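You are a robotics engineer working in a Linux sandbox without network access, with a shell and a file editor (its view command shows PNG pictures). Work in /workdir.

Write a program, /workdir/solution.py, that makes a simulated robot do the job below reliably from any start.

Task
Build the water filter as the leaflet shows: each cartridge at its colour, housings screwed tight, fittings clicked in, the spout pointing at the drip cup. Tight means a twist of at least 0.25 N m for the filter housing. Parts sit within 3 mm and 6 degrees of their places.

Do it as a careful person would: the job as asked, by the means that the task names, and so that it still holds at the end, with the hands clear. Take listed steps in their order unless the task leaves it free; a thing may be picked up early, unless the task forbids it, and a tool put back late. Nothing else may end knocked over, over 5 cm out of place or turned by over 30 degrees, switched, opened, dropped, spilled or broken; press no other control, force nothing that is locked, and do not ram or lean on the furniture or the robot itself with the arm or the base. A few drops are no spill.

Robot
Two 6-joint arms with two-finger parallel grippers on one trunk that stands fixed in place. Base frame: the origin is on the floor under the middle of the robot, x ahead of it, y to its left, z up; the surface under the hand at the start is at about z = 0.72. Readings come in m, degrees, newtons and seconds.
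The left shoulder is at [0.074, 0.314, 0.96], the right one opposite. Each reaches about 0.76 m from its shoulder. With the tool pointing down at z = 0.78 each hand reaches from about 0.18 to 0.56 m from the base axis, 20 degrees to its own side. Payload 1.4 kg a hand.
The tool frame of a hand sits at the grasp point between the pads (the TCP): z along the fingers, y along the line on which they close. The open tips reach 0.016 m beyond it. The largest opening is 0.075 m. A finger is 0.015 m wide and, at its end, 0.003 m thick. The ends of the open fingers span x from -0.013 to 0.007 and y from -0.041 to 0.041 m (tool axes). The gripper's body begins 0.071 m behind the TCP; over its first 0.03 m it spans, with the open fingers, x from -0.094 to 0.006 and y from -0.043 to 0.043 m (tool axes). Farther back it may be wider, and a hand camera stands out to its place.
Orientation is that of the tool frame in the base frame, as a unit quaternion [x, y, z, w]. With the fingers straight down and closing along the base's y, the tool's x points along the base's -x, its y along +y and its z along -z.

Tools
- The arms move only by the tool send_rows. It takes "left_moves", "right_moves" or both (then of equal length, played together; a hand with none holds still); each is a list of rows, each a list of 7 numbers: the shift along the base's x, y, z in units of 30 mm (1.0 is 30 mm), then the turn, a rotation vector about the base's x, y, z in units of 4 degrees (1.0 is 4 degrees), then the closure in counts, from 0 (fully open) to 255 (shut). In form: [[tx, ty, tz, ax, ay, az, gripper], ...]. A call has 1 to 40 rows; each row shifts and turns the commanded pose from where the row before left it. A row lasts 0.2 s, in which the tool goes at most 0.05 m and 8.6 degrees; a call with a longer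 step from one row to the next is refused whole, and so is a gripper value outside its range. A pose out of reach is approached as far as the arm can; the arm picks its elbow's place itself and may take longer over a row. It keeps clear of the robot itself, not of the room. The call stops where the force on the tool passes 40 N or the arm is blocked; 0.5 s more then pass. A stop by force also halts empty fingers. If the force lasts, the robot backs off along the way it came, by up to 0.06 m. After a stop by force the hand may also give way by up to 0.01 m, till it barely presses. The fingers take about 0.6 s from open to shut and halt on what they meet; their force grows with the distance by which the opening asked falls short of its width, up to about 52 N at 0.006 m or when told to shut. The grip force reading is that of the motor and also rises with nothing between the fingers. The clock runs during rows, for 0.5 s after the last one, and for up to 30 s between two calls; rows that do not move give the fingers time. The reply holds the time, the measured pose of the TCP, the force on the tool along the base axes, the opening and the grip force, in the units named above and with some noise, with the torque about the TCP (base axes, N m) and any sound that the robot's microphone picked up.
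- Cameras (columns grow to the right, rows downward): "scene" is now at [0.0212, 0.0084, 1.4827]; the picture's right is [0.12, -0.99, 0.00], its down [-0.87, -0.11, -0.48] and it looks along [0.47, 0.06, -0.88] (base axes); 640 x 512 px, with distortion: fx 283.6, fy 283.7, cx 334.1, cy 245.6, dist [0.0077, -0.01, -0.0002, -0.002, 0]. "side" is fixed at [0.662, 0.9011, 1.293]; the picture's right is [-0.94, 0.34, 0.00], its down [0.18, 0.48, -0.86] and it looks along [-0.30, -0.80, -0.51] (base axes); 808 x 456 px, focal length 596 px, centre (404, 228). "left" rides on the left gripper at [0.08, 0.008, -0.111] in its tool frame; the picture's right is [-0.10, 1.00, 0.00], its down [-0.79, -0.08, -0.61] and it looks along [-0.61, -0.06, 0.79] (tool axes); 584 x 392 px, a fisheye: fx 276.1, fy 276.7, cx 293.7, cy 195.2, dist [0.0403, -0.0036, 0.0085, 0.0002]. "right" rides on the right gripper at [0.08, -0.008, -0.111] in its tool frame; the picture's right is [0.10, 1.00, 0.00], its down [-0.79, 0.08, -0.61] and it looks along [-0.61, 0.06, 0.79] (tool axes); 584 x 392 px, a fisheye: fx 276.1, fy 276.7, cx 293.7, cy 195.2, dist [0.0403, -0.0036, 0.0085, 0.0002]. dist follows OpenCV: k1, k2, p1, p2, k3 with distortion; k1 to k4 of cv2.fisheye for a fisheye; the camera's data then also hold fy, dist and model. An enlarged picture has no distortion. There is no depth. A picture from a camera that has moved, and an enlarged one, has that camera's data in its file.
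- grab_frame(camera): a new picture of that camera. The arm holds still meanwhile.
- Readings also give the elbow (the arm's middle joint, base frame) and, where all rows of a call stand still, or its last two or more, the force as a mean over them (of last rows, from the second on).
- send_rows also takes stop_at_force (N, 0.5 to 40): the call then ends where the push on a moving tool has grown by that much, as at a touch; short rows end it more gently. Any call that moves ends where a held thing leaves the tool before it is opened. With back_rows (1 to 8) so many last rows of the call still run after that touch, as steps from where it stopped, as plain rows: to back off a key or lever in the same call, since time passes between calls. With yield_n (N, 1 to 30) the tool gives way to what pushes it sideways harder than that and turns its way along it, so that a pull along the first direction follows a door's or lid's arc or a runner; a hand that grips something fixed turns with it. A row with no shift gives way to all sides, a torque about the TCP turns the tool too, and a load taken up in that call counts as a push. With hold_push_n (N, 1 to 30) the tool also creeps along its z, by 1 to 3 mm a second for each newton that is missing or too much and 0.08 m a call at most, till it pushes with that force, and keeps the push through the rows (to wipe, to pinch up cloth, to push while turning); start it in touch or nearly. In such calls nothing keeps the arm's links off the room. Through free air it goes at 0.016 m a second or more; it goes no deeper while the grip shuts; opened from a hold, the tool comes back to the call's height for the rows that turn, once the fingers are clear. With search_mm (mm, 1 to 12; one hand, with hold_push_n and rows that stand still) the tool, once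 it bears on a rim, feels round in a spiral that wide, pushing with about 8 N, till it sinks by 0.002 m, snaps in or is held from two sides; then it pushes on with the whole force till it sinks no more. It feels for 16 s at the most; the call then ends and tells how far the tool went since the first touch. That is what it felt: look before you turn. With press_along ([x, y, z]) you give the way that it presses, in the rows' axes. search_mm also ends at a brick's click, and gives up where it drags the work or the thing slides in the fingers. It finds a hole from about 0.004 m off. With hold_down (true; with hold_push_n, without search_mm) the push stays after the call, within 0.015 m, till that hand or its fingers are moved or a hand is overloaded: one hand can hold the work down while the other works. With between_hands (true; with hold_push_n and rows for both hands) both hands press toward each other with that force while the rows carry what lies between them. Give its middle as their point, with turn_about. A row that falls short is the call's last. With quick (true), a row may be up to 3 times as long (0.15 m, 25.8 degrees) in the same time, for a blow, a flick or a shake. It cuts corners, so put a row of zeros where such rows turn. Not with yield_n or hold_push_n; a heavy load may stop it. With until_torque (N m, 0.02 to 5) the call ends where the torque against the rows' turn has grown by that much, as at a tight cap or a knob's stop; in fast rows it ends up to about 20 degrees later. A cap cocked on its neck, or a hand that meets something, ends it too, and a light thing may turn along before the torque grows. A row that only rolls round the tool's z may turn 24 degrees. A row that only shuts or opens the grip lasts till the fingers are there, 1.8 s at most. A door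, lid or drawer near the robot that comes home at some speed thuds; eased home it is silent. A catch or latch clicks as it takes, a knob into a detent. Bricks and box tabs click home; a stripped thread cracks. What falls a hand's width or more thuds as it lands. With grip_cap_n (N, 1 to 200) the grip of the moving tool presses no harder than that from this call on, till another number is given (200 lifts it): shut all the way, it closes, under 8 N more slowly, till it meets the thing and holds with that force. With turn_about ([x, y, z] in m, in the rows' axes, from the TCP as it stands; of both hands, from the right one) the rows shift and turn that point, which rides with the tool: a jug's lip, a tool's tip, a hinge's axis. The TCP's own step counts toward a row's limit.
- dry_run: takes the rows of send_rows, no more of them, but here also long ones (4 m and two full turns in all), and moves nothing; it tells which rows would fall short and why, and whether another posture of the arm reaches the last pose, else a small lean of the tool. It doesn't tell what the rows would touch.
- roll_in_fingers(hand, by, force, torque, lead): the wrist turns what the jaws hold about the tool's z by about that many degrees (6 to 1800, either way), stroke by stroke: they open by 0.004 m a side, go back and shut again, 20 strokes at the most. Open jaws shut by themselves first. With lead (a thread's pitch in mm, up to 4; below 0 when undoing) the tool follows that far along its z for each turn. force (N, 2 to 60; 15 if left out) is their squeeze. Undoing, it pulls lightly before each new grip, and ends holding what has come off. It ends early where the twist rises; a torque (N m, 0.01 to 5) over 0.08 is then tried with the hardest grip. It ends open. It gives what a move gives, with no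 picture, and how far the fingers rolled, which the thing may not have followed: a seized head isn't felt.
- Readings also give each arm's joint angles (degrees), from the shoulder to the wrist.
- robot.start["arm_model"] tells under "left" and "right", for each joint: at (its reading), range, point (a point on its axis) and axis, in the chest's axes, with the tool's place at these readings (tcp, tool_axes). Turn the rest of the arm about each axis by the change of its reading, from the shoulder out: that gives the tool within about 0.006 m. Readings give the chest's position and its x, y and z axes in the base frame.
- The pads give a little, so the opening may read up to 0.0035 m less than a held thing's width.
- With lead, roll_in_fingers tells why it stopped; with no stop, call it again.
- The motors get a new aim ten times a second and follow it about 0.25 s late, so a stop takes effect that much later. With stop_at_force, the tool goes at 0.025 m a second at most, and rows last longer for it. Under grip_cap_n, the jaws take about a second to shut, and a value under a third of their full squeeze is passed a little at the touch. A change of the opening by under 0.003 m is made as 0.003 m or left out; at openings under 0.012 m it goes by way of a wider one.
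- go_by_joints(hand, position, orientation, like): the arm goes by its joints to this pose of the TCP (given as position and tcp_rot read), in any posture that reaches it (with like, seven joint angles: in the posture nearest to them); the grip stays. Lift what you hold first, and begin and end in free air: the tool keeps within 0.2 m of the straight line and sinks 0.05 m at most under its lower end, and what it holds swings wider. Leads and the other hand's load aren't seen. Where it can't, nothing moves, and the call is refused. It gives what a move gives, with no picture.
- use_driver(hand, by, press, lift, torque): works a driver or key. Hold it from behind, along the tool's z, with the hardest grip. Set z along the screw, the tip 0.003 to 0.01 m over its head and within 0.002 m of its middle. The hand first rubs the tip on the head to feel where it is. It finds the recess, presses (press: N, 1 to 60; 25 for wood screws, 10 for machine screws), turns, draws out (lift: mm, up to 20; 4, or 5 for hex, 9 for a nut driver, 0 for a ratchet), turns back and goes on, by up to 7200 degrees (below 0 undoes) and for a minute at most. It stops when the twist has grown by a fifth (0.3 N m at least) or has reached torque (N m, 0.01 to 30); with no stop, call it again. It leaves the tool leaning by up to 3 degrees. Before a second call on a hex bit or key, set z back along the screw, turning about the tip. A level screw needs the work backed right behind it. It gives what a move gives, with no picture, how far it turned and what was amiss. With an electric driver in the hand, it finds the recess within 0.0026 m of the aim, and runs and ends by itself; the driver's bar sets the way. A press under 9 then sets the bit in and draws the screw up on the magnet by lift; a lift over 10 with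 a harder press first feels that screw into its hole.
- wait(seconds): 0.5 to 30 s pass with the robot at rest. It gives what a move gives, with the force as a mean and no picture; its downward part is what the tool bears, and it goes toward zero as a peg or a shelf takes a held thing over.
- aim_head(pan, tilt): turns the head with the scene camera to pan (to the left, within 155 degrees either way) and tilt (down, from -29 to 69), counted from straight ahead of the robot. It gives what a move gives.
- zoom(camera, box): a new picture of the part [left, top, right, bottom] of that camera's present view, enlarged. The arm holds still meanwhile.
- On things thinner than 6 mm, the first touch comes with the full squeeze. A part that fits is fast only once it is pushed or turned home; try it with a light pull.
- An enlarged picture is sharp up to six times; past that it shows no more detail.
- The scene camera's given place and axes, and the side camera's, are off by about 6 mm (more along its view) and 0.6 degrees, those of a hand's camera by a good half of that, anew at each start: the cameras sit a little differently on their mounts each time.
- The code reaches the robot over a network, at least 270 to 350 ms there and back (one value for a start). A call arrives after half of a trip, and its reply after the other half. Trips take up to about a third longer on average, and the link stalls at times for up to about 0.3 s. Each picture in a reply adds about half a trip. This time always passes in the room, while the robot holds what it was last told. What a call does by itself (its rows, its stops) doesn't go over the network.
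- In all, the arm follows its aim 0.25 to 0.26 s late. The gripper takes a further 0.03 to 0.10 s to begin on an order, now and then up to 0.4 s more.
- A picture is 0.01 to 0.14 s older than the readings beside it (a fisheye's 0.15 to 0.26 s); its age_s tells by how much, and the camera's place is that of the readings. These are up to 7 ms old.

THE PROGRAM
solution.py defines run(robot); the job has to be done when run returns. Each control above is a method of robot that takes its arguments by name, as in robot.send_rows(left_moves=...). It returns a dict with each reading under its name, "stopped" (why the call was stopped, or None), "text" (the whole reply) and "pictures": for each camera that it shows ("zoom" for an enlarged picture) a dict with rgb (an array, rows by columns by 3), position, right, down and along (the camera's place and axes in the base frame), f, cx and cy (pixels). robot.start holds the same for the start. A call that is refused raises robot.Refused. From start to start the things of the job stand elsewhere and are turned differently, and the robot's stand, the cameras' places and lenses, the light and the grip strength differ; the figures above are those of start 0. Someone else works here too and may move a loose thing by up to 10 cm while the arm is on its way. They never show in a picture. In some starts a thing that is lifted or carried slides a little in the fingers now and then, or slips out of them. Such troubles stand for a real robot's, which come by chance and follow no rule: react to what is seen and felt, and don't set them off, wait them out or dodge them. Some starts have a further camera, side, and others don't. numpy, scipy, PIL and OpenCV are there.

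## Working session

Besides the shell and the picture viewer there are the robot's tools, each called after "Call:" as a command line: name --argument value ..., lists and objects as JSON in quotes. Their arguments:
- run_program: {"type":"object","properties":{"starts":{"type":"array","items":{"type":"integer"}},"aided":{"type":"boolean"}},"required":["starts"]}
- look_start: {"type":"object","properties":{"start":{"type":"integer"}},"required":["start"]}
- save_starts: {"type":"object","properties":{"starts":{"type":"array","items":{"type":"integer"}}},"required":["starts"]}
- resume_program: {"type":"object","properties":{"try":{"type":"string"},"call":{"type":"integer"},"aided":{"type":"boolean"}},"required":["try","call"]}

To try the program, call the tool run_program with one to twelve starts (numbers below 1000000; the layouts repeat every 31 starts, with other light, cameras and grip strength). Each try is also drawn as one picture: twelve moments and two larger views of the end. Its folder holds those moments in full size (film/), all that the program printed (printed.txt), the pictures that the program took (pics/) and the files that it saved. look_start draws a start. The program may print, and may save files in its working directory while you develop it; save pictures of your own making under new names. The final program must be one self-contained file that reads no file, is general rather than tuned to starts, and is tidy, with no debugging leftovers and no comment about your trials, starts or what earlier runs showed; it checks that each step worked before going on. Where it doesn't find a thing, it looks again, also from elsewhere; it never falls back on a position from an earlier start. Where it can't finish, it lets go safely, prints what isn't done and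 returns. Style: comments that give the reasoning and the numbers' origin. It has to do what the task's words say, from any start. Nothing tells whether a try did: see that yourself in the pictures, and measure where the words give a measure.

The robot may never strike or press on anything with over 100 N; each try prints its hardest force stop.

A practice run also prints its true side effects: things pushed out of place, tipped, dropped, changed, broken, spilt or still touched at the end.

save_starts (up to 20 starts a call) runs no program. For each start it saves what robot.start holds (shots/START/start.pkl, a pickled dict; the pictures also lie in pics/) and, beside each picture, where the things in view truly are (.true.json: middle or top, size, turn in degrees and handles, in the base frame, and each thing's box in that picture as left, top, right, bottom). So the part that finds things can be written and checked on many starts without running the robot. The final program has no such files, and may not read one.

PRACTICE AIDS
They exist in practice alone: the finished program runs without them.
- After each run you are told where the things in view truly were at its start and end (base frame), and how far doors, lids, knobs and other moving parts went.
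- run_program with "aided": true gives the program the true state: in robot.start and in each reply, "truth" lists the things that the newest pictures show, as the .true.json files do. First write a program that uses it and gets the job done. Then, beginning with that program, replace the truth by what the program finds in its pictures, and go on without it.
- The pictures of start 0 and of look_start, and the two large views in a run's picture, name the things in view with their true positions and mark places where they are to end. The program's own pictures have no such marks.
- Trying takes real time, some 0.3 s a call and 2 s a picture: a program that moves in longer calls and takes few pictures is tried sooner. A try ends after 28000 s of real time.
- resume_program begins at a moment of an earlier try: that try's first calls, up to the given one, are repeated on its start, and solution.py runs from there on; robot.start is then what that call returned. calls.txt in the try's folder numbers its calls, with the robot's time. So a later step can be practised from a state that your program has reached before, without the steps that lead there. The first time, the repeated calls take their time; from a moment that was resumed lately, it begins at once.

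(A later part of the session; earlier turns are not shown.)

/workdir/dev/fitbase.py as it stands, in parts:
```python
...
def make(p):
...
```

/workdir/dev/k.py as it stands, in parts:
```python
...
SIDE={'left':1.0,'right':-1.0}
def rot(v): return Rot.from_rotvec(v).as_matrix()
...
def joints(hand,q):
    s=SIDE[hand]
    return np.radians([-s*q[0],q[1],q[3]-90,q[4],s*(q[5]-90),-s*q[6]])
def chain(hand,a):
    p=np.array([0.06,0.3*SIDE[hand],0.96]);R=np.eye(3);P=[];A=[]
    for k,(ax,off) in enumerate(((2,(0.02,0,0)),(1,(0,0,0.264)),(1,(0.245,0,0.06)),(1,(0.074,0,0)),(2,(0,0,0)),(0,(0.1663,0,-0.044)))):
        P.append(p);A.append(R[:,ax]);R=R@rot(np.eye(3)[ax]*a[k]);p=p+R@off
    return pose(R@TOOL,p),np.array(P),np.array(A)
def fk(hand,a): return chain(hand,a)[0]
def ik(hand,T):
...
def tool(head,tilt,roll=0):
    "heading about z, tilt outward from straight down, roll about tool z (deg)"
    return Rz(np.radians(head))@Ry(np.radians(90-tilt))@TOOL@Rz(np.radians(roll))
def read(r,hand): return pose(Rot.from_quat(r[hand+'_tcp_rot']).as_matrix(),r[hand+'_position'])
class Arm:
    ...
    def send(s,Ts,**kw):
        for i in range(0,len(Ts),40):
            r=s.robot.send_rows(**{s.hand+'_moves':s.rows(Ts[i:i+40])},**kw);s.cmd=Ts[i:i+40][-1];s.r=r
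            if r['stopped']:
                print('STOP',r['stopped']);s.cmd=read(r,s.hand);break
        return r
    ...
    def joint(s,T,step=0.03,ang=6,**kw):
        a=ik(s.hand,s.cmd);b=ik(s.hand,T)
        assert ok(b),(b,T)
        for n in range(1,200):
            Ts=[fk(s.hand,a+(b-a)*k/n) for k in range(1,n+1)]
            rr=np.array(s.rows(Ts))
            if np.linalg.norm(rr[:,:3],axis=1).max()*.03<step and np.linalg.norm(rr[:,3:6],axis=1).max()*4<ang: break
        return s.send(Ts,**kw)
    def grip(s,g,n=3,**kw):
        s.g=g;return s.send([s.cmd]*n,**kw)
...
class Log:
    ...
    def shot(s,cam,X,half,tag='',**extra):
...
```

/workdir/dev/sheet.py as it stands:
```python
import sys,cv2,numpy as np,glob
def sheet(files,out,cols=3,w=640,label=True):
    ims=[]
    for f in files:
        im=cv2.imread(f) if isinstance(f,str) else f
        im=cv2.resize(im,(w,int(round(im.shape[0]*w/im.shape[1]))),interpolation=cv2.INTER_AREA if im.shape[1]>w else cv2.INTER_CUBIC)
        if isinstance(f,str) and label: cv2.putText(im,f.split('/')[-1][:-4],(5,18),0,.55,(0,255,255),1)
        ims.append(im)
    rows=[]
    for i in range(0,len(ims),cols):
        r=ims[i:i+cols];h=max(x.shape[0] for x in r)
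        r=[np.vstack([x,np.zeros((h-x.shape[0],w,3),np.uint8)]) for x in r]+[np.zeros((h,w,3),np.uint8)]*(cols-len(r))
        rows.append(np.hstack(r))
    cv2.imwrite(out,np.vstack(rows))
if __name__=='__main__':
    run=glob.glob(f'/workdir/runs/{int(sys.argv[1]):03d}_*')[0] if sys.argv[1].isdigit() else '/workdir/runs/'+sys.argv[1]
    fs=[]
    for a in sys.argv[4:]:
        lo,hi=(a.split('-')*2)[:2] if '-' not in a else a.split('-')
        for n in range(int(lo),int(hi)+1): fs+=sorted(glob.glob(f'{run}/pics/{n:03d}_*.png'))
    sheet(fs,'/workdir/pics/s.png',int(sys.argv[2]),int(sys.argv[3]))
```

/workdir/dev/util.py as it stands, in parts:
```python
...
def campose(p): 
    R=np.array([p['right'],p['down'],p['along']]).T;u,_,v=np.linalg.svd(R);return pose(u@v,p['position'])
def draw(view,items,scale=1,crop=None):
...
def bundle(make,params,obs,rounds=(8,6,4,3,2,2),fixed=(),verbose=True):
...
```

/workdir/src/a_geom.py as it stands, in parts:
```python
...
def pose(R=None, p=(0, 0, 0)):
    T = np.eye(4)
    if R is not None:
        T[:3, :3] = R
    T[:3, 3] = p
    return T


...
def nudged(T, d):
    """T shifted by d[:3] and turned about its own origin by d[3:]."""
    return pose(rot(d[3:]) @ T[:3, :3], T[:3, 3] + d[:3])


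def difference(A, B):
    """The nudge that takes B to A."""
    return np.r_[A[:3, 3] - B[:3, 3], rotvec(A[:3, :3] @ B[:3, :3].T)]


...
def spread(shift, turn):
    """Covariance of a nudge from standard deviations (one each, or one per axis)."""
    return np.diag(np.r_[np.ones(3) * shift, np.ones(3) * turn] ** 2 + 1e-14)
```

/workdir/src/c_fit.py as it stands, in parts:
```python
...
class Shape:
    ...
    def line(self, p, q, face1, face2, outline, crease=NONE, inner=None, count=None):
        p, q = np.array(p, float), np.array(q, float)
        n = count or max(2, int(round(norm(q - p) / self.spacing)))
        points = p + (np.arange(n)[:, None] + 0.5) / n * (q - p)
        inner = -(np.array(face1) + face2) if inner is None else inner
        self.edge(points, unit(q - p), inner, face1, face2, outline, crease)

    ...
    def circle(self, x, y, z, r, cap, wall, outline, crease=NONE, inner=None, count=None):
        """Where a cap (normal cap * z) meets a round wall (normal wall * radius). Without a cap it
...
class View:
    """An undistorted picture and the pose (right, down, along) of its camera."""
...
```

View /workdir/pics/s.png

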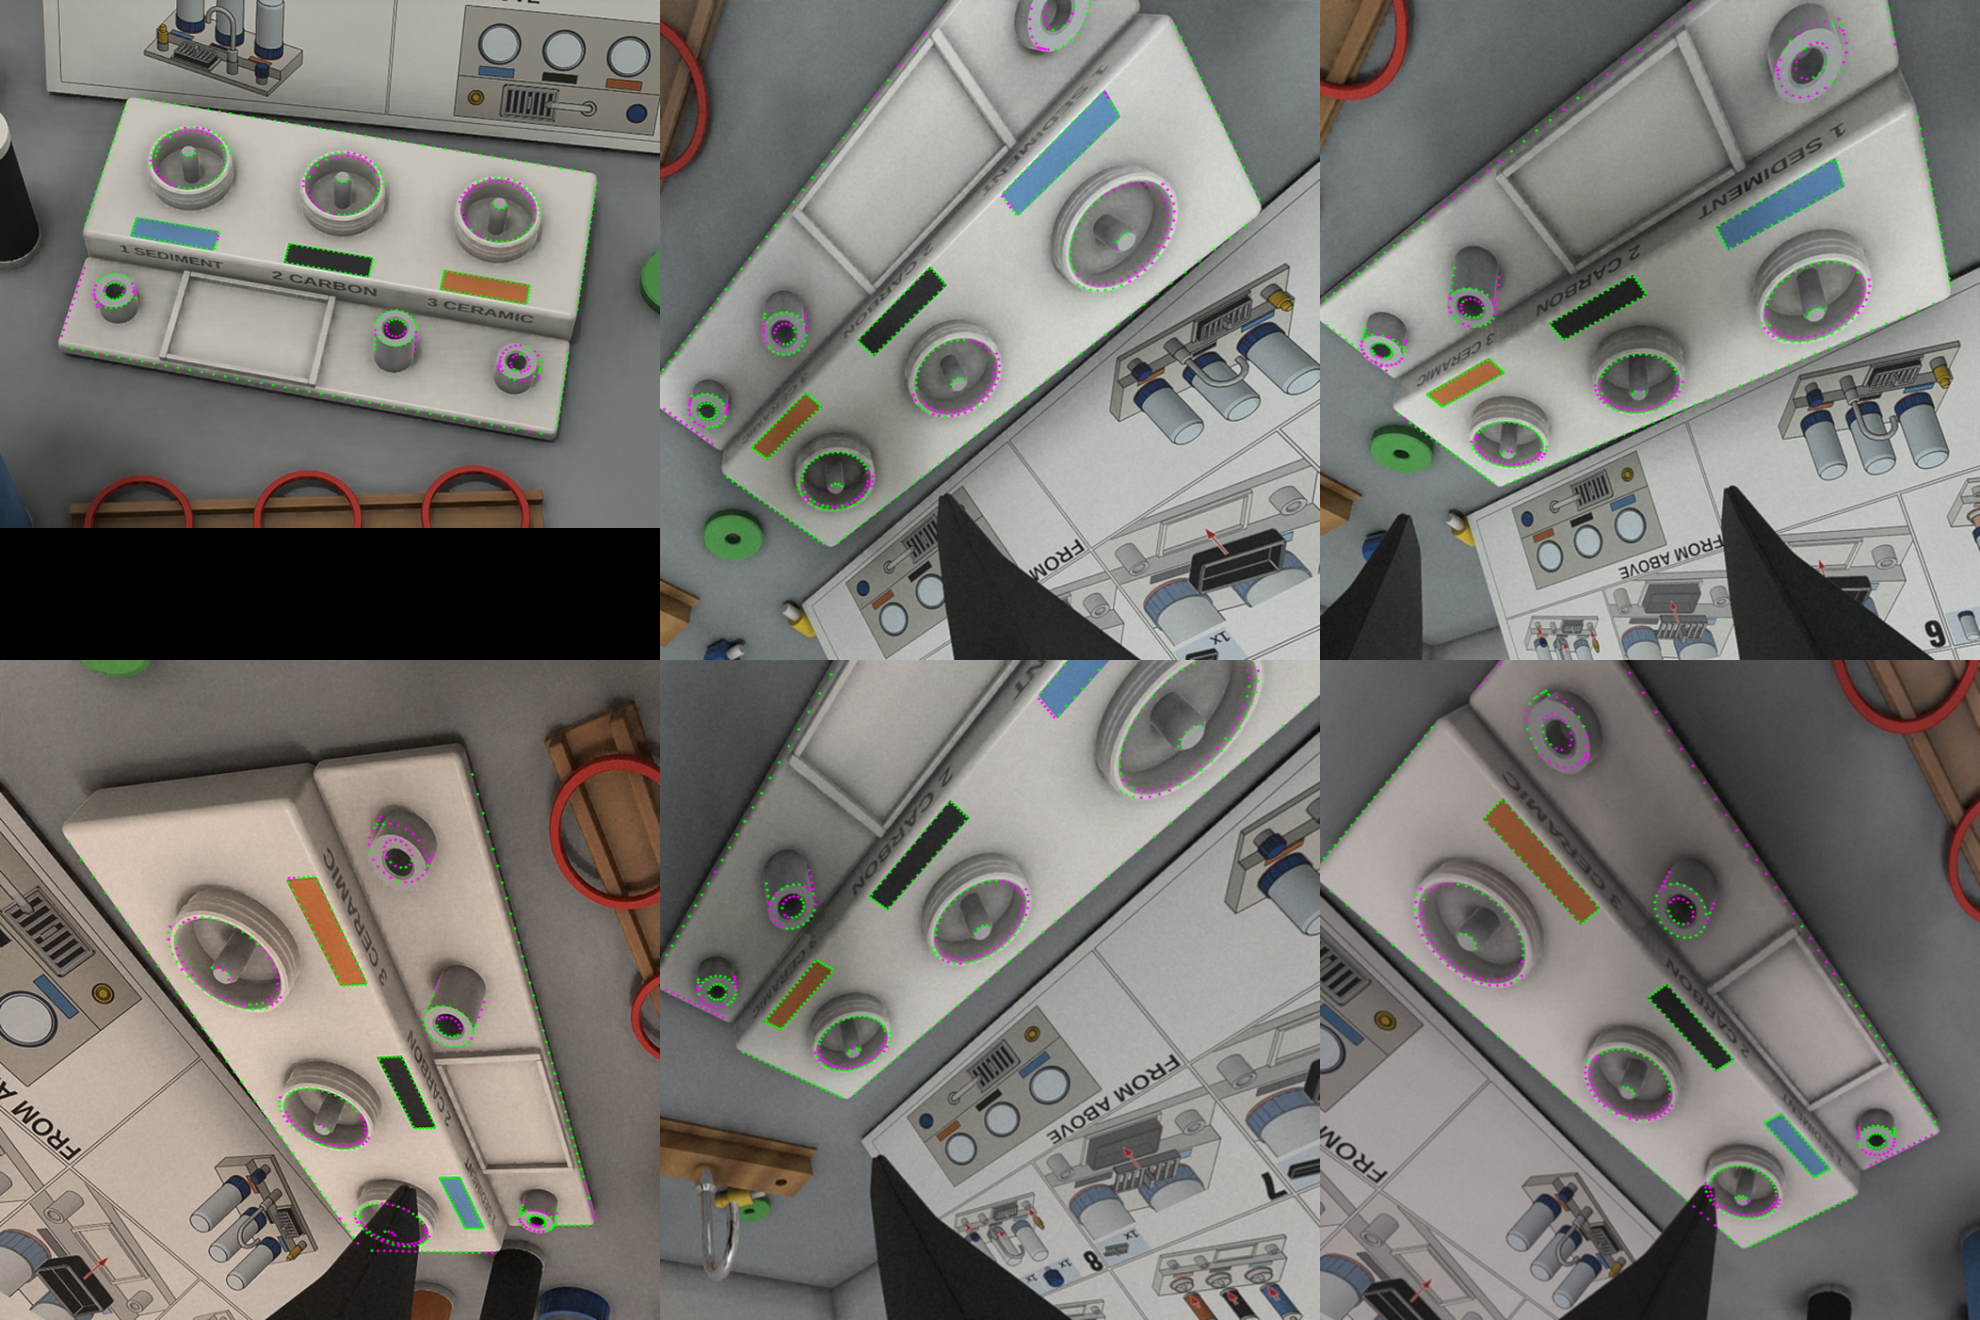

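```bash
cd /workdir/dev; cat > /tmp/t.py <<'E'
import sys;sys.path.insert(0,'/workdir/dev')
from fitbase import *
Ts,meta=pickle.load(open('/tmp/base0.pkl','rb'));obs=[]
for T,m in zip(Ts,meta):
    d=pickle.load(open(m[0],'rb'));obs.append([View(d['pic'],campose(d['pic'])),T,spread(30*MM,5*DEG)])
    obs[-1][0].rgb=obs[-1][0].rgb
sub=obs[::2]
p=bundle(make,P,sub,rounds=(5,4,3,3,2,2,2),fixed=('cx','post','step','fx0','fx1','fy0','fy1','fz'))
s=make(p);out=[]
for o,m in zip(obs,meta):
    r=fit(o[0],s,o[1],spread(10*MM,2*DEG),coarse=False);r=fit(o[0],s,r.T,spread(10*MM,2*DEG),coarse=False);out.append((m[0],m[1],r.T,r.cov,r.support));o[0].slopes={}
pickle.dump(out,open('/tmp/base1.pkl','wb'))
print(np.sqrt(np.diag(r.cov))/[MM,MM,MM,DEG,DEG,DEG])
sheet([draw(obs[i][0],[(s,out[i][2])],1.6) for i in (4,30)],'/workdir/pics/s.png',2,930)
E
python3 /tmp/t.py
```

```text
5 0.662 0.57 
4 0.825 0.71 
3 0.847 0.74 
3 0.857 0.73 
2 0.864 0.72 {'deck': 35.9, 'shelf': 13.6, 'step': -20, 'lx': 88.05, 'lw': 23.86, 'ly0': -15.51, 'ly1': -2.71, 'cx': 88, 'cy': 30.76, 'cz': 53.11, 'ro': 20.96, 'ri': 20.94, 'post': 60, 'pr': 3.53, 'sy': -49.05, 's1': -112.09, 's2': 45.02, 's3': 112.23, 'h1': 31.34, 'h2': 43.49, 'so': 10.92, 'si': 5.48, 'fx0': -81, 'fx1': 6, 'fy0': -79, 'fy1': -21, 'fz': 17, 'L': 139.22, 'W': 79.72}
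2 0.867 0.72 {'deck': 35.9, 'shelf': 13.58, 'step': -20, 'lx': 88.05, 'lw': 23.86, 'ly0': -15.54, 'ly1': -2.74, 'cx': 88, 'cy': 30.73, 'cz': 53.11, 'ro': 20.96, 'ri': 20.94, 'post': 60, 'pr': 3.53, 'sy': -49.1, 's1': -112.05, 's2': 45.01, 's3': 112.14, 'h1': 31.4, 'h2': 43.54, 'so': 10.91, 'si': 5.47, 'fx0': -81, 'fx1': 6, 'fy0': -79, 'fy1': -21, 'fz': 17, 'L': 139.22, 'W': 79.71}
2 0.869 0.73 {'deck': 35.9, 'shelf': 13.54, 'step': -20, 'lx': 88.05, 'lw': 23.86, 'ly0': -15.57, 'ly1': -2.77, 'cx': 88, 'cy': 30.7, 'cz': 53.11, 'ro': 20.96, 'ri': 20.94, 'post': 60, 'pr': 3.53, 'sy': -49.15, 's1': -112.04, 's2': 45.0, 's3': 112.09, 'h1': 31.42, 'h2': 43.56, 'so': 10.9, 'si': 5.46, 'fx0': -81, 'fx1': 6, 'fy0': -79, 'fy1': -21, 'fz': 17, 'L': 139.22, 'W': 79.69}
[0.258 0.089 0.223 0.114 0.135 0.1  ]
```

View /workdir/pics/s.png

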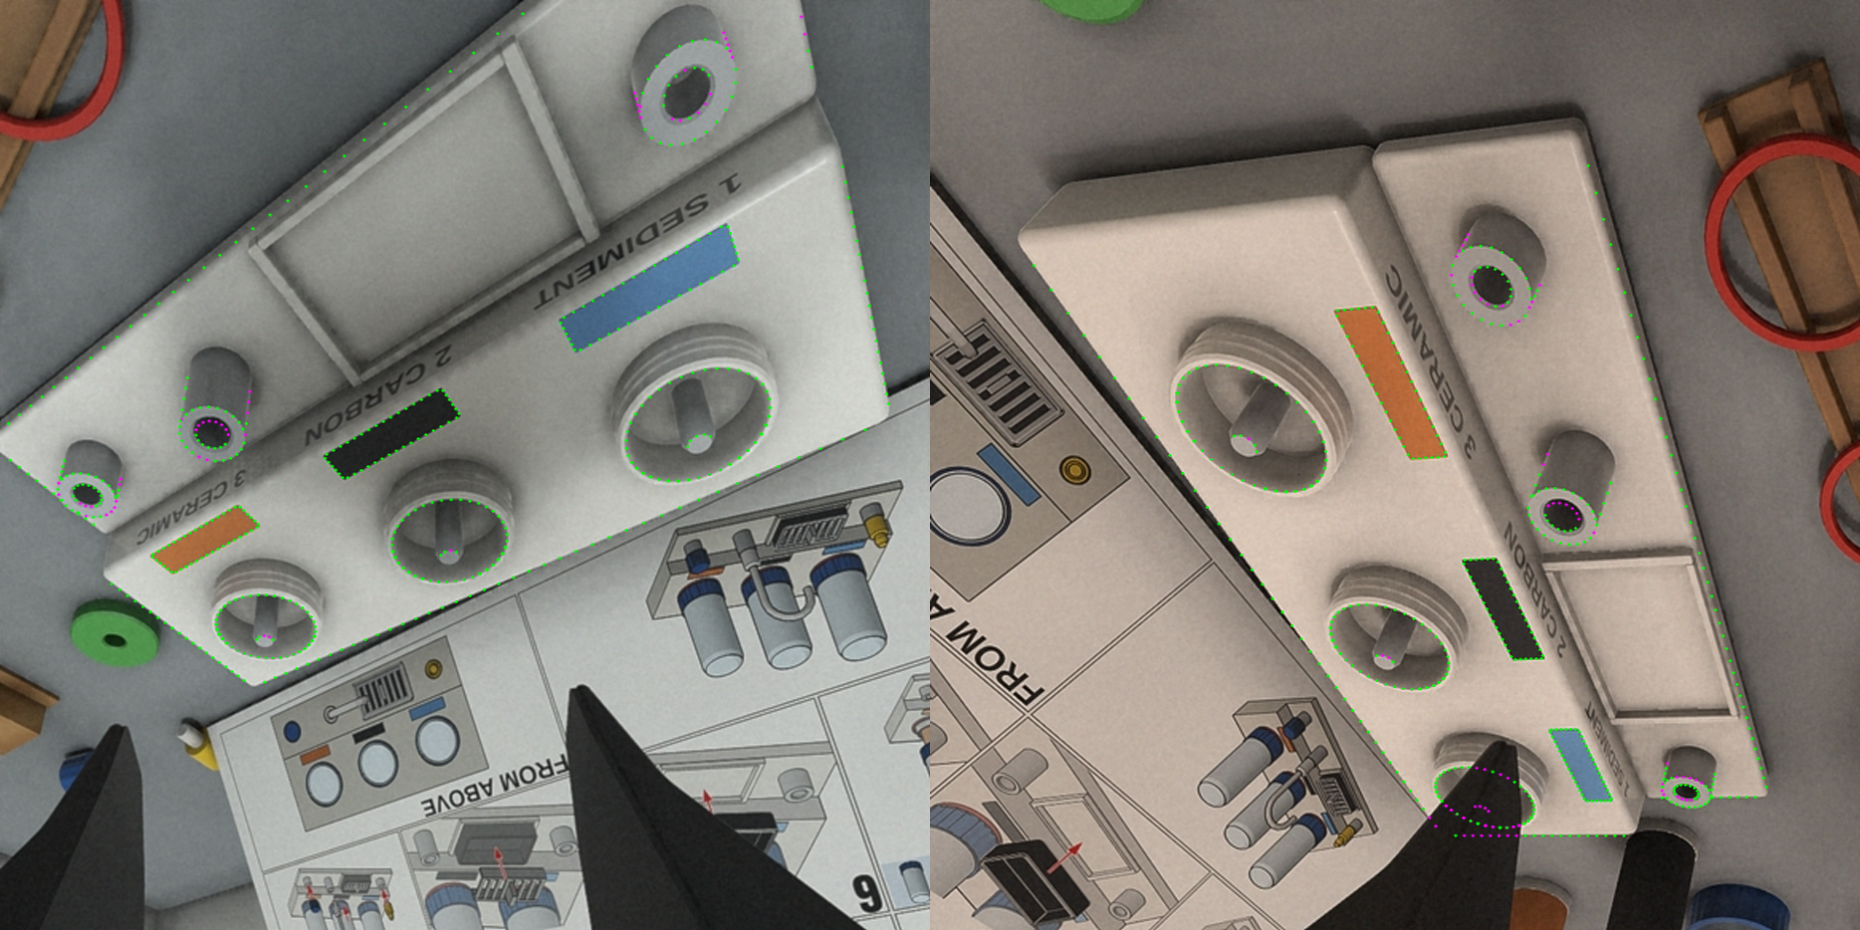

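```bash
cd /workdir/dev; cat > errm.py <<'E'
from util import *
from scipy.optimize import least_squares
out=pickle.load(open('/tmp/base1.pkl','rb'))
D={}
for f,Tt,Tf,cov,sup in out:
    d=pickle.load(open(f,'rb'));C=campose(d['pic']);Ct=Tt@inv(Tf)@C
    key=(f.split('/')[-2],d['cam'])
    if d['cam'] not in K.SIDE: print(key,difference(Ct,C)/[MM,MM,MM,DEG,DEG,DEG],difference(Tf,Tt)/[MM,MM,MM,DEG,DEG,DEG]);continue
    h=d['cam'];Tr=K.read(d['r'],h)
    D.setdefault(key,[]).append(dict(C=C,Ct=Ct,Tr=Tr,a=K.joints(h,d['r'][h+'_joint angles']),cmd=d['cmd'],Tt=Tt,r=d['r']))
pickle.dump(D,open('/tmp/D.pkl','wb'))
for key,L in list(D.items())[:2]:
    print(key)
    h=key[1];M=inv(L[0]['Tr'])@L[0]['C'];prev=None
    for e in L[:14]:
        Tt=e['Ct']@inv(M);a=K.ik(h,e['Tr']);at=K.ik(h,Tt)
        print(np.round(a/DEG).astype(int),'tcp',(difference(Tt,e['Tr'])/[MM,MM,MM,DEG,DEG,DEG]).round(1),'dq',((at-a)/DEG).round(1) if at is not None else None,'lag',((a-K.ik(h,e['cmd']))/DEG).round(1))
E
python3 errm.py
```

```text
('006_start0', 'scene') [ -3.387  -0.631 -10.466  -0.042  -0.158   0.315] [ 1.701 -1.373  9.239  0.042  0.158 -0.315]
('006_start0', 'side') [-10.578   2.699   2.197  -0.079  -0.263   0.431] [ 1.745 -0.607 -2.54   0.079  0.263 -0.431]
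('006_start1', 'scene') [  7.131   7.314 -13.297  -0.389  -0.36   -0.446] [-8.636  1.293  7.673  0.389  0.36   0.446]
('006_start1', 'side') [-2.433  8.746  3.702 -0.518  0.792 -0.412] [16.078  3.671  3.004  0.518 -0.792  0.412]
('006_start13', 'scene') [-6.08   8.654  1.032 -0.669  0.098 -0.779] [ 7.754  5.687 -0.666  0.669 -0.098  0.779]
('006_start13', 'side') [ 3.343  5.785  2.643 -0.019  0.129  0.028] [ 0.089 -5.192 -3.026  0.019 -0.129 -0.028]
('006_start0', 'left')
[-38 -13  37  24  -3 -20] tcp [  3.3   6.5 -13.5   3.9   1.3   1.7] dq [-0.3  2.7 -0.8  1.5  3.  -0.1] lag [ 0.6 -0.4 -0.7  0.6  0.2  0.8]
[-34  38 -33  75  -5  12] tcp [-1.3  7.3 -4.3  4.3  1.   0.2] dq [-0.4  2.6 -3.3  3.9  3.  -0.2] lag [-0.3 -0.8  0.6 -0.5  0.4 -0.6]
[-24  10  13  40 -11   8] tcp [ -2.6   5.  -10.3   3.5   1.9   0.8] dq [-0.7  1.9 -1.   2.1  2.8 -0.3] lag [ 0.   1.  -0.4  0.4  0.3  0.7]
[-32  -8  45  18  23 -52] tcp [  3.1   4.7 -10.7   3.2   1.7   1.2] dq [-0.2  3.5 -1.6  1.3  2.3 -0.1] lag [ 0.2  0.6 -0.4  0.7 -0.6  0.2]
[-29  22   1  49  -4  27] tcp [-1.6  7.9 -7.2  3.7  1.3  0.5] dq [-0.2  1.8 -1.2  2.3  2.7  0. ] lag [-0.3 -0.7  0.6 -0.5  0.5 -0.5]
[-28  36 -25  74   1  -2] tcp [-1.6  4.2 -2.   3.6  1.5 -0.1] dq [-0.6  2.6 -3.4  3.9  2.5 -0.4] lag [-0.2 -1.   1.1 -0.9 -0.5  0.2]
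[-39  13   1  54   6   9] tcp [ 0.4  9.7 -7.7  4.   1.   1. ] dq [ 0.   1.9 -0.8  2.2  2.7 -0. ] lag [ 0.2  1.  -0.7  0.8 -0.2 -0.3]
[-34  20  -1  55  -2  20] tcp [-1.4  8.5 -5.9  3.9  1.   0.5] dq [-0.3  1.7 -1.   2.4  2.8 -0.1] lag [-0.  -0.5  0.5 -0.4  0.3 -0.3]
[-11   1   9  55  -7  11] tcp [-4.8  1.6 -9.   2.8  2.5  0.7] dq [-1.2  1.5 -0.3  1.7  2.8 -0.9] lag [-0.4  0.7 -0.3  0.4  0.7  0.1]
[-25  36 -26  67  -4  43] tcp [-1.2  8.9 -4.3  3.7  1.9  0.7] dq [ 0.   2.6 -3.2  3.9  2.6 -0.2] lag [ 0.1 -0.8  0.6 -0.4 -0.4 -0.4]
[-24 -10  29  43 -14  13] tcp [ -2.    5.5 -11.1   3.5   1.9   0.8] dq [-0.7  2.  -0.2  1.3  2.8 -0.3] lag [-0.2  0.5 -0.4  0.6  0.6  0.4]
[-40  -3  31  27  22 -29] tcp [ 3.3  7.4 -9.7  3.7  1.1  1.2] dq [ 0.1  2.7 -1.2  1.5  2.4  0.3] lag [ 0.2 -0.6 -0.5  0.8 -0.7  0.2]
[-26   6  14  42  15 -26] tcp [-1.1  3.1 -8.3  3.2  1.8  0.9] dq [-0.7  2.4 -1.5  2.3  2.6 -0.6] lag [-0.1 -0.7  1.  -0.8  0.5 -0.3]
[-26  -8  26  41  10 -44] tcp [  0.4   2.9 -10.6   3.1   1.8   0.9] dq [-0.8  2.6 -1.   1.5  2.6 -0.5] lag [-0.1  0.8 -0.4  0.5  0.5  0.3]
('006_start0', 'right')
[ 49  -3  30  23 -23  33] tcp [ 7.6 -1.7 -8.6  2.   1.3 -2.1] dq [-1.9  1.2  0.7 -1.9  1.7  1.7] lag [-0.1 -0.7 -0.5  0.8  0.4 -0.1]
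[ 43  48 -43  74   1 -25] tcp [ -1.3  -0.6 -12.1  -0.    0.6  -3.7] dq [-0.2 -0.   2.8 -2.4 -0.2  3.5] lag [ 0.3 -1.2  1.3 -1.1 -0.5  0.4]
[ 40  55 -64  80   2  23] tcp [  2.1   0.4 -11.    0.4   1.3  -3.3] dq [-0.4 -0.7  4.1 -2.7  0.2  3.1] lag [ 0.2 -1.   1.  -0.8 -0.1 -0.6]
[ 64  18  13  25 -19  41] tcp [  5.9  -2.1 -11.8   0.8   1.9  -2.5] dq [-1.3  1.3  0.6 -1.1  0.9  2.3] lag [-0.   1.  -0.3  0.6  0.6 -0.1]
[ 49  56 -56  75   0 -27] tcp [ -1.4  -1.2 -13.3   0.    0.7  -3.6] dq [-0.1 -0.8  4.4 -3.2 -0.3  3.5] lag [ 0.2 -0.9  0.5 -0.4 -0.3  0.4]
[ 44  36 -24  51 -12  -7] tcp [  1.4   0.6 -13.3   1.3   1.   -2.7] dq [-0.4  0.8  1.5 -1.9  0.4  2.8] lag [ 0.3  1.1 -0.7  0.7  0.6 -0.2]
[ 46   6   9  54   5 -30] tcp [ -1.   -0.4 -10.   -0.2   1.4  -3.8] dq [-0.2  0.9  1.1 -1.2 -0.4  3.7] lag [-0.4  0.7 -0.5 -0.4 -0.7  0.2]
[57 30 -8 48 -6 22] tcp [  3.2  -2.4 -12.6   0.    1.2  -3.6] dq [-0.8  1.1  1.  -1.2  0.1  3. ] lag [-0.3 -1.1  1.2  0.3  0.7 -0.6]
[44  9  6 53 -6 31] tcp [ 3.  -0.5 -9.9  0.8  1.1 -3.1] dq [-0.8  0.7  1.4 -1.6  0.3  2.6] lag [ 0.4  1.  -0.8 -0.2 -0.6  0.2]
[47 15  1 39  6 11] tcp [ 2.   0.1 -9.8  0.3  2.3 -3.1] dq [-0.5  1.2  0.4 -0.6  0.   3.2] lag [-0.2 -0.9  0.7  0.6 -0.4  0.5]
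[32 18 -4 47  6  8] tcp [ 2.5  1.8 -8.7  1.2  1.6 -3. ] dq [-0.5  1.   0.7 -1.3  0.4  3.2] lag [ 0.1 -0.9  0.5 -0.4 -0.1  0.2]
[ 40  35 -22  49  10   4] tcp [  2.4  -0.7 -10.8   0.4   1.8  -3.3] dq [-0.5  0.9  0.9 -1.3  0.   3.2] lag [-0.3 -0.7  0.2  0.  -0.5  0.3]
[ 44 -12  23  43   6 -12] tcp [ 0.   1.6 -9.4  0.6  2.  -2.9] dq [-0.2  0.9  1.1 -1.3 -0.1  3.3] lag [-0.2  0.8 -0.6  0.6  0.5  0.5]
[44 -8 32 22 13  4] tcp [ 0.8  2.1 -8.3  0.3  2.5 -2.1] dq [-0.3  1.5  0.2 -0.8  0.2  2.8] lag [-0.1 -0.6 -0.8  1.1 -0.5 -0.7]
```

```bash
cd /workdir/dev; cat > errm2.py <<'E'
from util import *
from scipy.optimize import least_squares
D=pickle.load(open('/tmp/D.pkl','rb'))
def grav(h,a):
    T,P,A=K.chain(h,a)
    coms=[(P[1]+P[2])/2,(P[2]+P[3])/2,P[4],(P[5]*.55+T[:3,3]*.45)]
    ms=[1.1,0.7,0.45,1.0];first=[1,2,3,5]
    tau=np.zeros(6)
    for c,m,f in zip(coms,ms,first):
        for j in range(f+1): tau[j]+=A[j]@np.cross(c-P[j],[0,0,-9.81*m])
    return tau
def run(use,show=False):
  tot=[]
  for key,L in D.items():
    h=key[1];M=inv(L[0]['Tr'])@L[0]['C']
    for e in L:
        if 'q' not in e:
            e['q']=K.ik(h,e['C']@inv(M));e['tau']=grav(h,e['q']);e['lag']=e['q']-K.ik(h,e['cmd'])
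    sig=np.r_[[2*DEG]*6,[5*MM]*3,[3*DEG]*3,[.5*DEG]*6,[.5*DEG]*6,[2*MM]*3,[.5*DEG]*3,[.02]*6,[1*DEG]*6]
    mask=np.repeat(['off' in use,'mount' in use,'grav' in use,'play' in use,'world' in use,'gain' in use,'gsign' in use],6)
    def res(x):
        x=x*sig*mask;r=[]
        for e in L:
            q=e['q']+x[:6]+x[12:18]*e['tau']+x[18:24]*np.tanh(e['lag']/(.3*DEG))+x[30:36]*e['q']+x[36:42]*np.tanh(e['tau']/.1)
            Tt=K.fk(h,q)@pose(rot(x[9:12]),x[6:9])
            Tt=nudged(e['Tt'],x[24:30])@inv(e['Tt'])@Tt
            r.append(difference(Tt,e['Ct']@inv(M))/[MM,MM,MM,DEG*.3,DEG*.3,DEG*.3])
        return np.array(r)
    s=least_squares(lambda x:np.r_[res(x).ravel()*2,x],np.zeros(42));r=res(s.x)*[1,1,1,.3,.3,.3];tot.append(r)
    if show:
        x=s.x*sig*mask;print(key,'rms',r.std(0).round(2));
        for n,i,u in (('off',0,DEG),('mount',6,np.repeat([MM,DEG],3)),('grav',12,DEG),('play',18,DEG),('world',24,np.repeat([MM,DEG],3)),('gain',30,1),('gsign',36,DEG)):
            if n in use: print('   ',n,(x[i:i+6]/u).round(2),end='')
        print()
  print(use,np.vstack(tot).std(0).round(2))
for use in ('mount world','off mount world','mount grav world','off mount grav world','off mount grav play world','off mount grav play world gain','off mount grav play world gsign'): run(use)
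run('off mount grav play world',True)
E
python3 errm2.py
```

```text
mount world [1.61 1.6  2.34 0.48 0.48 0.29]
off mount world [0.74 0.78 0.58 0.14 0.17 0.17]
mount grav world [1.15 1.07 1.2  0.29 0.33 0.25]
off mount grav world [0.66 0.73 0.54 0.14 0.14 0.17]
off mount grav play world [0.46 0.42 0.48 0.12 0.13 0.09]
off mount grav play world gain [0.45 0.41 0.47 0.11 0.13 0.09]
off mount grav play world gsign [0.44 0.41 0.48 0.12 0.13 0.09]
('006_start0', 'left') rms [0.35 0.4  0.4  0.14 0.11 0.09]
    off [ 0.11 -0.3   0.22  2.59  2.31 -0.3 ]    mount [ 3.05 -3.    1.07 -0.08  0.27  0.16]    grav [-0.    0.04  0.07  0.13  0.51  0.16]    play [ 0.21  0.03 -0.02  0.04  0.02  0.06]    world [12.06 -5.82 -0.64  0.06 -0.43 -0.24]
('006_start0', 'right') rms [0.44 0.46 0.43 0.13 0.11 0.1 ]
    off [-0.93 -0.17 -1.32  0.62  0.96  1.38]    mount [-2.77  2.36  9.41  0.08  0.16  2.46]    grav [-0.    0.06  0.25  0.2   0.18  0.26]    play [0.23 0.04 0.03 0.03 0.07 0.06]    world [ 0.59 -1.55  0.61 -0.39 -0.93  0.9 ]
('006_start1', 'left') rms [0.33 0.38 0.36 0.09 0.07 0.08]
    off [-0.95 -0.32  0.81 -2.86  0.76 -0.03]    mount [-1.62 -0.73  3.35  0.06  0.05  0.13]    grav [ 0.    0.05 -0.06  0.24  0.27 -0.02]    play [0.18 0.02 0.03 0.06 0.1  0.05]    world [-4.42  2.54  3.92 -0.32 -0.89  0.06]
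('006_start1', 'right') rms [0.43 0.35 0.63 0.11 0.15 0.08]
    off [-1.91 -0.18  0.83  2.47  1.11  1.69]    mount [-5.64  4.05  6.94 -0.17  0.25  2.67]    grav [ 0.    0.05 -0.08  0.5   0.35  0.  ]    play [ 0.23  0.06 -0.01  0.03  0.11  0.07]    world [ 4.82  1.97  0.5  -0.45 -0.72  1.09]
('006_start13', 'left') rms [0.58 0.43 0.55 0.11 0.18 0.06]
    off [ 0.71  0.69 -0.52  0.86 -0.59  0.37]    mount [ 1.72 -1.82 -1.48  0.47 -0.03  1.33]    grav [-0.    0.03  0.09  0.03 -0.06  0.01]    play [0.19 0.07 0.02 0.02 0.13 0.1 ]    world [ 4.36 -2.09  0.18  0.28 -1.21 -0.76]
('006_start13', 'right') rms [0.55 0.49 0.48 0.11 0.14 0.13]
    off [-0.82  0.29  0.4  -1.55  2.89  0.42]    mount [-0.43 -0.09 -1.11  0.09 -0.05  0.96]    grav [ 0.    0.06 -0.21  0.48  0.78  0.03]    play [0.19 0.07 0.05 0.08 0.12 0.03]    world [-4.31 -3.13  3.48  0.02 -1.38 -0.08]
off mount grav play world [0.46 0.42 0.48 0.12 0.13 0.09]
```

```bash
cd /workdir; cat > solution.py <<'E'
import sys,os,time,pickle
sys.path.insert(0,'/workdir/dev')
from k import *
def run(robot):
    robot=Log(robot)
    A={h:Arm(robot,h) for h in SIDE}
    park={h:pose(tool(-20*s,20),[0.25,0.24*s,1.02]) for h,s in SIDE.items()}
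    for h in SIDE: A[h].joint(park[h])
    print(robot.dry_run(left_moves=[[1,0,0,0,0,0,0]]))
    print(robot.dry_run(left_moves=[[20,0,0,0,0,0,0]]))
    data=[]
    for h,s in SIDE.items():
        for T in (pose(tool(-35*s,45),[.49,.0,.93]),pose(tool(-20*s,20),[.3,.2*s,.92])):
            arm=A[h];arm.joint(T);a=ik(h,T);seq=[.25]*7+[-.25]*14+[.25]*14+[0,0,-3,0,3,-.5,-.5,-.5,-.5,-.5,-.5]
            out=[]
            for d in seq:
                a=a+np.radians(d)*np.array([.6,1,-1,1,1,1]);r=arm.send([fk(h,a)]);out.append((a,robot.last))
            r=robot.wait(seconds=5);out.append((a,r))
            data.append((h,out))
        for g in (0,60,128,190,230,255):
            r=arm.grip(g,4);print(h,g,r[h+'_opening'],r[h+'_finger_force'])
            T=read(r,h);robot.shot(h,T[:3,3]-T[:3,2]*0.015,0.085,'fingers')
        arm.grip(0)
        arm.joint(park[h])
    pickle.dump(data,open('fric.pkl','wb'))
E
```

```text
(no output)
```

Call:
run_program --starts '[2,3]'

```text
start 2: the program ran to its end; ended at 276 s after 224 calls; force stops 0; side effects: none; picture: runs/007_start2/film.png
truly, at the start (base frame, m): water filter base middle [0.451, 0.015, 0.75], turned -96.0 degrees; seal ring middle [0.301, 0.149, 0.734], turned -87.0 degrees; sediment cartridge middle [0.374, 0.21, 0.777], turned -75.0 degrees; spacer disc middle [0.622, -0.33, 0.725], turned 48.0 degrees; seal ring middle [0.306, 0.061, 0.734], turned -87.0 degrees; carbon cartridge middle [0.498, 0.208, 0.777], turned -128.0 degrees; spacer disc middle [0.432, -0.18, 0.725], turned 27.0 degrees; seal ring middle [0.311, -0.027, 0.734], turned -87.0 degrees; ceramic cartridge middle [0.603, 0.232, 0.777], turned 171.0 degrees; spacer disc middle [0.479, -0.399, 0.725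], turned 135.0 degrees; drip cup middle [0.289, -0.192, 0.73], turned -129.0 degrees; drip grid middle [0.283, 0.254, 0.733], turned -97.0 degrees; filter housing middle [0.296, 0.381, 0.748], turned 133.0 degrees; filter housing middle [0.431, 0.346, 0.748], turned -101.0 degrees; filter housing middle [0.57, 0.324, 0.748], turned -153.0 degrees; inlet nipple middle [0.522, -0.404, 0.73], turned -20.0 degrees
truly, at the end (base frame, m): water filter base middle [0.451, 0.015, 0.75], turned -96.0 degrees; seal ring middle [0.301, 0.149, 0.734], turned -87.0 degrees; sediment cartridge middle [0.374, 0.21, 0.777], turned -75.0 degrees; spacer disc middle [0.622, -0.33, 0.725], turned 48.0 degrees; seal ring middle [0.306, 0.061, 0.734], turned -87.0 degrees; carbon cartridge middle [0.498, 0.208, 0.777], turned -128.0 degrees; spacer disc middle [0.432, -0.18, 0.725], turned 27.0 degrees; seal ring middle [0.311, -0.027, 0.734], turned -87.0 degrees; ceramic cartridge middle [0.603, 0.232, 0.777], turned 171.0 degrees; spacer disc middle [0.479, -0.399, 0.725], turned 135.0 degrees; drip cup middle [0.289, -0.192, 0.73], turned -129.0 degrees; drip grid middle [0.283, 0.254, 0.733], turned -97.0 degrees; filter housing middle [0.296, 0.381, 0.748], turned 133.0 degrees; filter housing middle [0.431, 0.346, 0.748], turned -101.0 degrees; filter housing middle [0.57, 0.324, 0.748], turned -153.0 degrees; inlet nipple middle [0.522, -0.404, 0.73], turned -20.0 degrees
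{'stopped': None, 'text': 'every row is in reach', 'every row is in reach': '', 'pictures': {}}
{'stopped': None, 'text': 'left hand would fall short: row 1 (row 1: joint 4 at its end (1 is at the shoulder); short by 0.31 m and 0.0 degrees; no clear posture reaches the last pose from here)', 'left hand would fall short': 'row 1 (row 1: joint 4 at its end (1 is at the shoulder); short by 0.31 m and 0.0 degrees; no clear posture reaches the last pose from here)', 'pictures': {}}
left 0 0.075 0.0
left 60 0.057 0.0
left 128 0.0371 0.1
left 190 0.019 0.0
left 230 0.008 0.1
left 255 0.0 40.1
right 0 0.075 0.0
right 60 0.057 0.0
right 128 0.0371 0.1
right 190 0.019 0.0
right 230 0.008 0.0
right 255 0.0 40.4

start 3: the program ran to its end; ended at 266 s after 224 calls; force stops 0; side effects: none; picture: runs/007_start3/film.png
truly, at the start (base frame, m): water filter base middle [0.414, 0.078, 0.75], turned -88.0 degrees; seal ring middle [0.277, 0.137, 0.734], turned -93.0 degrees; sediment cartridge middle [0.216, 0.225, 0.777], turned -150.0 degrees; spacer disc middle [0.27, -0.328, 0.725], turned -170.0 degrees; seal ring middle [0.273, 0.049, 0.734], turned -93.0 degrees; carbon cartridge middle [0.381, 0.27, 0.777], turned -85.0 degrees; spacer disc middle [0.482, -0.107, 0.725], turned 1.0 degrees; seal ring middle [0.268, -0.039, 0.734], turned -93.0 degrees; ceramic cartridge middle [0.466, 0.266, 0.777], turned -45.0 degrees; spacer disc middle [0.499, -0.314, 0.725], turned -93.0 degrees; drip cup middle [0.232, -0.133, 0.73], turned -86.0 degrees; drip grid middle [0.251, 0.347, 0.733], turned 177.0 degrees; filter housing middle [0.276, 0.451, 0.748], turned 171.0 degrees; filter housing middle [0.417, 0.376, 0.748], turned -81.0 degrees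; filter housing middle [0.556, 0.358, 0.748], turned -108.0 degrees; inlet nipple middle [0.345, -0.134, 0.73], turned 48.0 degrees
truly, at the end (base frame, m): water filter base middle [0.414, 0.078, 0.75], turned -88.0 degrees; seal ring middle [0.277, 0.137, 0.734], turned -93.0 degrees; sediment cartridge middle [0.216, 0.225, 0.777], turned -150.0 degrees; spacer disc middle [0.27, -0.328, 0.725], turned -170.0 degrees; seal ring middle [0.273, 0.049, 0.734], turned -93.0 degrees; carbon cartridge middle [0.381, 0.27, 0.777], turned -85.0 degrees; spacer disc middle [0.482, -0.107, 0.725], turned 1.0 degrees; seal ring middle [0.268, -0.039, 0.734], turned -93.0 degrees; ceramic cartridge middle [0.466, 0.266, 0.777], turned -45.0 degrees; spacer disc middle [0.499, -0.314, 0.725], turned -93.0 degrees; drip cup middle [0.232, -0.133, 0.73], turned -86.0 degrees; drip grid middle [0.251, 0.347, 0.733], turned 177.0 degrees; filter housing middle [0.276, 0.451, 0.748], turned 171.0 degrees; filter housing middle [0.417, 0.376, 0.748], turned -81.0 degrees; filter housing middle [0.556, 0.358, 0.748], turned -108.0 degrees; inlet nipple middle [0.345, -0.134, 0.73], turned 48.0 degrees
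{'stopped': None, 'text': 'every row is in reach', 'every row is in reach': '', 'pictures': {}}
{'stopped': None, 'text': 'left hand would fall short: row 1 (row 1: joint 4 at its end (1 is at the shoulder); short by 0.313 m and 0.0 degrees; no clear posture reaches the last pose from here)', 'left hand would fall short': 'row 1 (row 1: joint 4 at its end (1 is at the shoulder); short by 0.313 m and 0.0 degrees; no clear posture reaches the last pose from here)', 'pictures': {}}
left 0 0.075 0.1
left 60 0.057 0.0
left 128 0.0369 0.0
left 190 0.0189 0.1
left 230 0.0081 0.1
left 255 0.0 40.2
right 0 0.075 0.1
right 60 0.057 0.0
right 128 0.0369 0.0
right 190 0.0189 0.1
right 230 0.0081 0.1
right 255 0.0 39.8
```

```bash
cd /workdir/dev; cat > /tmp/t.py <<'E'
import sys;sys.path.insert(0,'/workdir/dev')
from util import *
im=np.full((4*230,6*300,3),255,np.uint8)
for si,s in enumerate((2,3)):
  for i,(h,out) in enumerate(pickle.load(open(f'/workdir/runs/007_start{s}/fric.pkl','rb'))):
    a=np.array([o[0] for o in out]);q=np.array([K.joints(h,o[1][h+'_joint angles']) for o in out])
    for j in range(6):
        pts=np.stack([150+j*300+(a[:,j]-a[0,j])/DEG*50,115+i*230-(q[:,j]-a[0,j])/DEG*50],1).astype(np.int32)
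        cv2.line(im,(50+j*300,215+i*230),(250+j*300,15+i*230),(200,200,200))
        cv2.polylines(im,[pts[:37]],False,[(255,0,0),(0,0,255)][si],1,cv2.LINE_AA)
        cv2.polylines(im,[pts[36:]],False,[(255,200,100),(100,200,255)][si],1,cv2.LINE_AA)
        for p in pts[:37]: cv2.circle(im,tuple(p.tolist()),2,[(255,0,0),(0,0,255)][si],-1)
    if i<2 and si==0:
        for k in list(range(0,47,3))+[45,46]: print(k,((q[k]-a[k])/DEG).round(1),out[k][1][h+'_force'],out[k][1][h+'_ft_torque'],out[k][1][h+'_position'])
cv2.imwrite('/workdir/pics/s1.png',im)
sheet([pickle.load(open(f'/workdir/runs/007_start2/shot{n:03d}.pkl','rb'))['pic']['rgb'][...,::-1] for n in (1,3,6,7,9,12)],'/workdir/pics/s.png',3,584)
E
python3 /tmp/t.py; cut -c1-500 ../runs/007_start2/printed.txt
```

```text
0 [ 0.1 -0.8  0.6  0.7 -0.4  0.1] [-4.8, 4.4, -1.3] [0.05, 0.06, -0.08] [0.4877, 0.0042, 0.9311]
3 [-0.1 -0.6  0.1  0.1 -0.3 -0.5] [-7.5, 4.2, -0.7] [-0.09, 0.07, 0.0] [0.4935, 0.0054, 0.9287]
6 [-0.1 -0.8  0.4 -0.3 -0.8 -0.4] [-0.4, 0.0, 0.7] [-0.14, -0.03, 0.07] [0.4978, 0.0102, 0.9277]
9 [ 0.1 -0.2 -0.3  0.2  0.2  0.2] [3.6, -0.3, 2.1] [0.07, 0.03, -0.01] [0.4968, 0.0077, 0.9282]
12 [ 0.1  0.6 -0.2  0.4  0.6  0.6] [8.7, -4.3, -0.1] [0.07, -0.05, -0.08] [0.4925, 0.0053, 0.9242]
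15 [ 0.3  1.1 -0.4  0.5  0.3  0.4] [4.4, -1.8, -2.9] [0.06, -0.06, -0.01] [0.4882, -0.0001, 0.9234]
18 [ 0.3  1.3 -0.8  0.8  0.2  0.5] [5.8, -3.4, 1.2] [0.11, 0.04, 0.03] [0.485, -0.006, 0.9275]
21 [ 0.2  0.7 -0.2  0.3  0.3  0.5] [2.8, -2.0, 0.3] [0.04, 0.05, -0.03] [0.4823, -0.008, 0.9303]
24 [-0.1  0.1  0.6 -0.4 -0.4 -0.1] [-1.9, 1.1, -1.4] [-0.06, 0.0, 0.0] [0.4834, -0.0062, 0.9299]
27 [-0.2 -0.7  0.5 -0.3 -0.4 -0.6] [-3.9, 2.0, -0.2] [-0.08, -0.04, 0.01] [0.4871, -0.0024, 0.9333]
30 [-0.3 -0.8  0.6 -0.3 -0.6 -0.4] [-5.3, 2.8, -1.8] [-0.11, 0.0, -0.01] [0.4913, 0.0028, 0.9312]
33 [-0.  -0.7  0.6 -0.4 -0.6 -0.5] [-6.2, 3.6, -1.1] [-0.09, -0.01, -0.01] [0.496, 0.0096, 0.9259]
36 [ 0.  -0.4  0.3 -0.5 -0.6 -0.3] [-5.5, 3.9, -1.2] [-0.07, -0.02, -0.03] [0.4993, 0.0109, 0.9253]
39 [-0.1 -1.1  0.9 -0.3 -0.7 -0.2] [-0.8, -0.1, 0.5] [-0.08, 0.13, 0.01] [0.4965, 0.0122, 0.9272]
42 [ 0.2  0.3 -0.6  0.7  0.4  0.7] [4.3, -1.8, 0.8] [0.1, -0.02, -0.02] [0.4937, 0.0046, 0.9289]
45 [ 0.2  1.2 -0.5  0.5  0.7  0.3] [5.0, -3.3, 0.3] [0.09, 0.02, -0.01] [0.4851, -0.0054, 0.927]
45 [ 0.2  1.2 -0.5  0.5  0.7  0.3] [5.0, -3.3, 0.3] [0.09, 0.02, -0.01] [0.4851, -0.0054, 0.927]
46 [ 0.2  1.1 -0.4  0.5  0.6  0.3] [5.9, -4.2, -0.5] [0.11, -0.04, 0.02] [0.4847, -0.0058, 0.9279]
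0 [-0.4  0.6 -0.4 -0.6 -0.6 -0. ] [2.9, -2.7, -0.1] [-0.06, -0.03, -0.01] [0.3034, 0.1966, 0.9201]
3 [-0.1 -0.1  0.4 -0.7 -0.7 -0.2] [-0.7, -0.7, -1.0] [-0.07, 0.02, 0.08] [0.303, 0.2029, 0.9196]
6 [-0.2 -0.5  0.9 -0.7 -0.5 -0.4] [-3.9, 0.5, -1.9] [-0.1, -0.02, -0.01] [0.3023, 0.2085, 0.9186]
9 [-0.   0.1  0.2  0.1  0.1  0.2] [1.9, 0.0, -0.1] [0.0, 0.06, -0.06] [0.3019, 0.2068, 0.9191]
12 [ 0.1  0.6 -0.5  0.5  0.4  0.7] [4.1, -0.7, 1.9] [0.08, 0.05, -0.04] [0.3015, 0.2036, 0.9196]
15 [ 0.2  0.7 -0.6  0.8  0.8  0.2] [6.4, -1.8, 0.9] [0.1, -0.01, -0.08] [0.2996, 0.2, 0.9197]
18 [ 0.   0.7 -0.4  0.6  0.8  0.3] [4.1, -1.9, 0.9] [0.12, 0.02, -0.07] [0.2966, 0.1957, 0.9183]
21 [ 0.1  0.4 -0.   0.3  0.2  0.1] [0.7, -0.2, -0.7] [0.07, 0.0, 0.0] [0.2951, 0.1932, 0.9185]
24 [-0.2 -0.3  0.6 -0.4 -0.3 -0.5] [-4.8, 0.5, -2.3] [-0.02, -0.06, 0.1] [0.296, 0.1941, 0.9185]
27 [-0.3 -0.7  1.  -0.8 -0.4 -0.8] [-3.7, 0.1, -1.8] [-0.07, 0.03, 0.11] [0.2975, 0.1978, 0.9186]
30 [-0.3 -0.4  0.6 -0.6 -0.5 -0.2] [-3.8, 1.4, -1.6] [-0.09, -0.03, -0.01] [0.3006, 0.2019, 0.9191]
33 [-0.3 -0.3  0.6 -0.3 -0.5 -0.5] [-3.4, -0.3, -4.2] [-0.09, -0.14, 0.02] [0.3018, 0.2062, 0.9188]
36 [-0.1 -0.1  0.5 -0.5 -0.5 -0.2] [-5.0, 0.6, -1.9] [-0.07, -0.02, 0.03] [0.3036, 0.2083, 0.9188]
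39 [-0.2 -0.9  1.3 -0.8 -0.5 -0.5] [-3.2, -0.3, -1.2] [-0.08, -0.01, 0.06] [0.3012, 0.2088, 0.9182]
42 [ 0.3  0.5 -0.3  0.6  0.5  0.5] [3.1, -0.2, 0.7] [0.12, 0.03, -0.06] [0.3004, 0.2052, 0.9187]
45 [ 0.4  0.7 -0.5  0.6  0.5  0.7] [7.1, -2.2, 2.2] [0.15, 0.09, -0.05] [0.2976, 0.1963, 0.9187]
45 [ 0.4  0.7 -0.5  0.6  0.5  0.7] [7.1, -2.2, 2.2] [0.15, 0.09, -0.05] [0.2976, 0.1963, 0.9187]
46 [ 0.4  0.7 -0.4  0.6  0.5  0.7] [3.8, -1.2, 0.9] [0.1, 0.07, -0.03] [0.2973, 0.1964, 0.9185]
{'stopped': None, 'text': 'every row is in reach', 'every row is in reach': '', 'pictures': {}}
{'stopped': None, 'text': 'left hand would fall short: row 1 (row 1: joint 4 at its end (1 is at the shoulder); short by 0.31 m and 0.0 degrees; no clear posture reaches the last pose from here)', 'left hand would fall short': 'row 1 (row 1: joint 4 at its end (1 is at the shoulder); short by 0.31 m and 0.0 degrees; no clear posture reaches the last pose from here)', 'pictures': {}}
left 0 0.075 0.0
left 60 0.057 0.0
left 128 0.0371 0.1
left 190 0.019 0.0
left 230 0.008 0.1
left 255 0.0 40.1
right 0 0.075 0.0
right 60 0.057 0.0
right 128 0.0371 0.1
right 190 0.019 0.0
right 230 0.008 0.0
right 255 0.0 40.4
```

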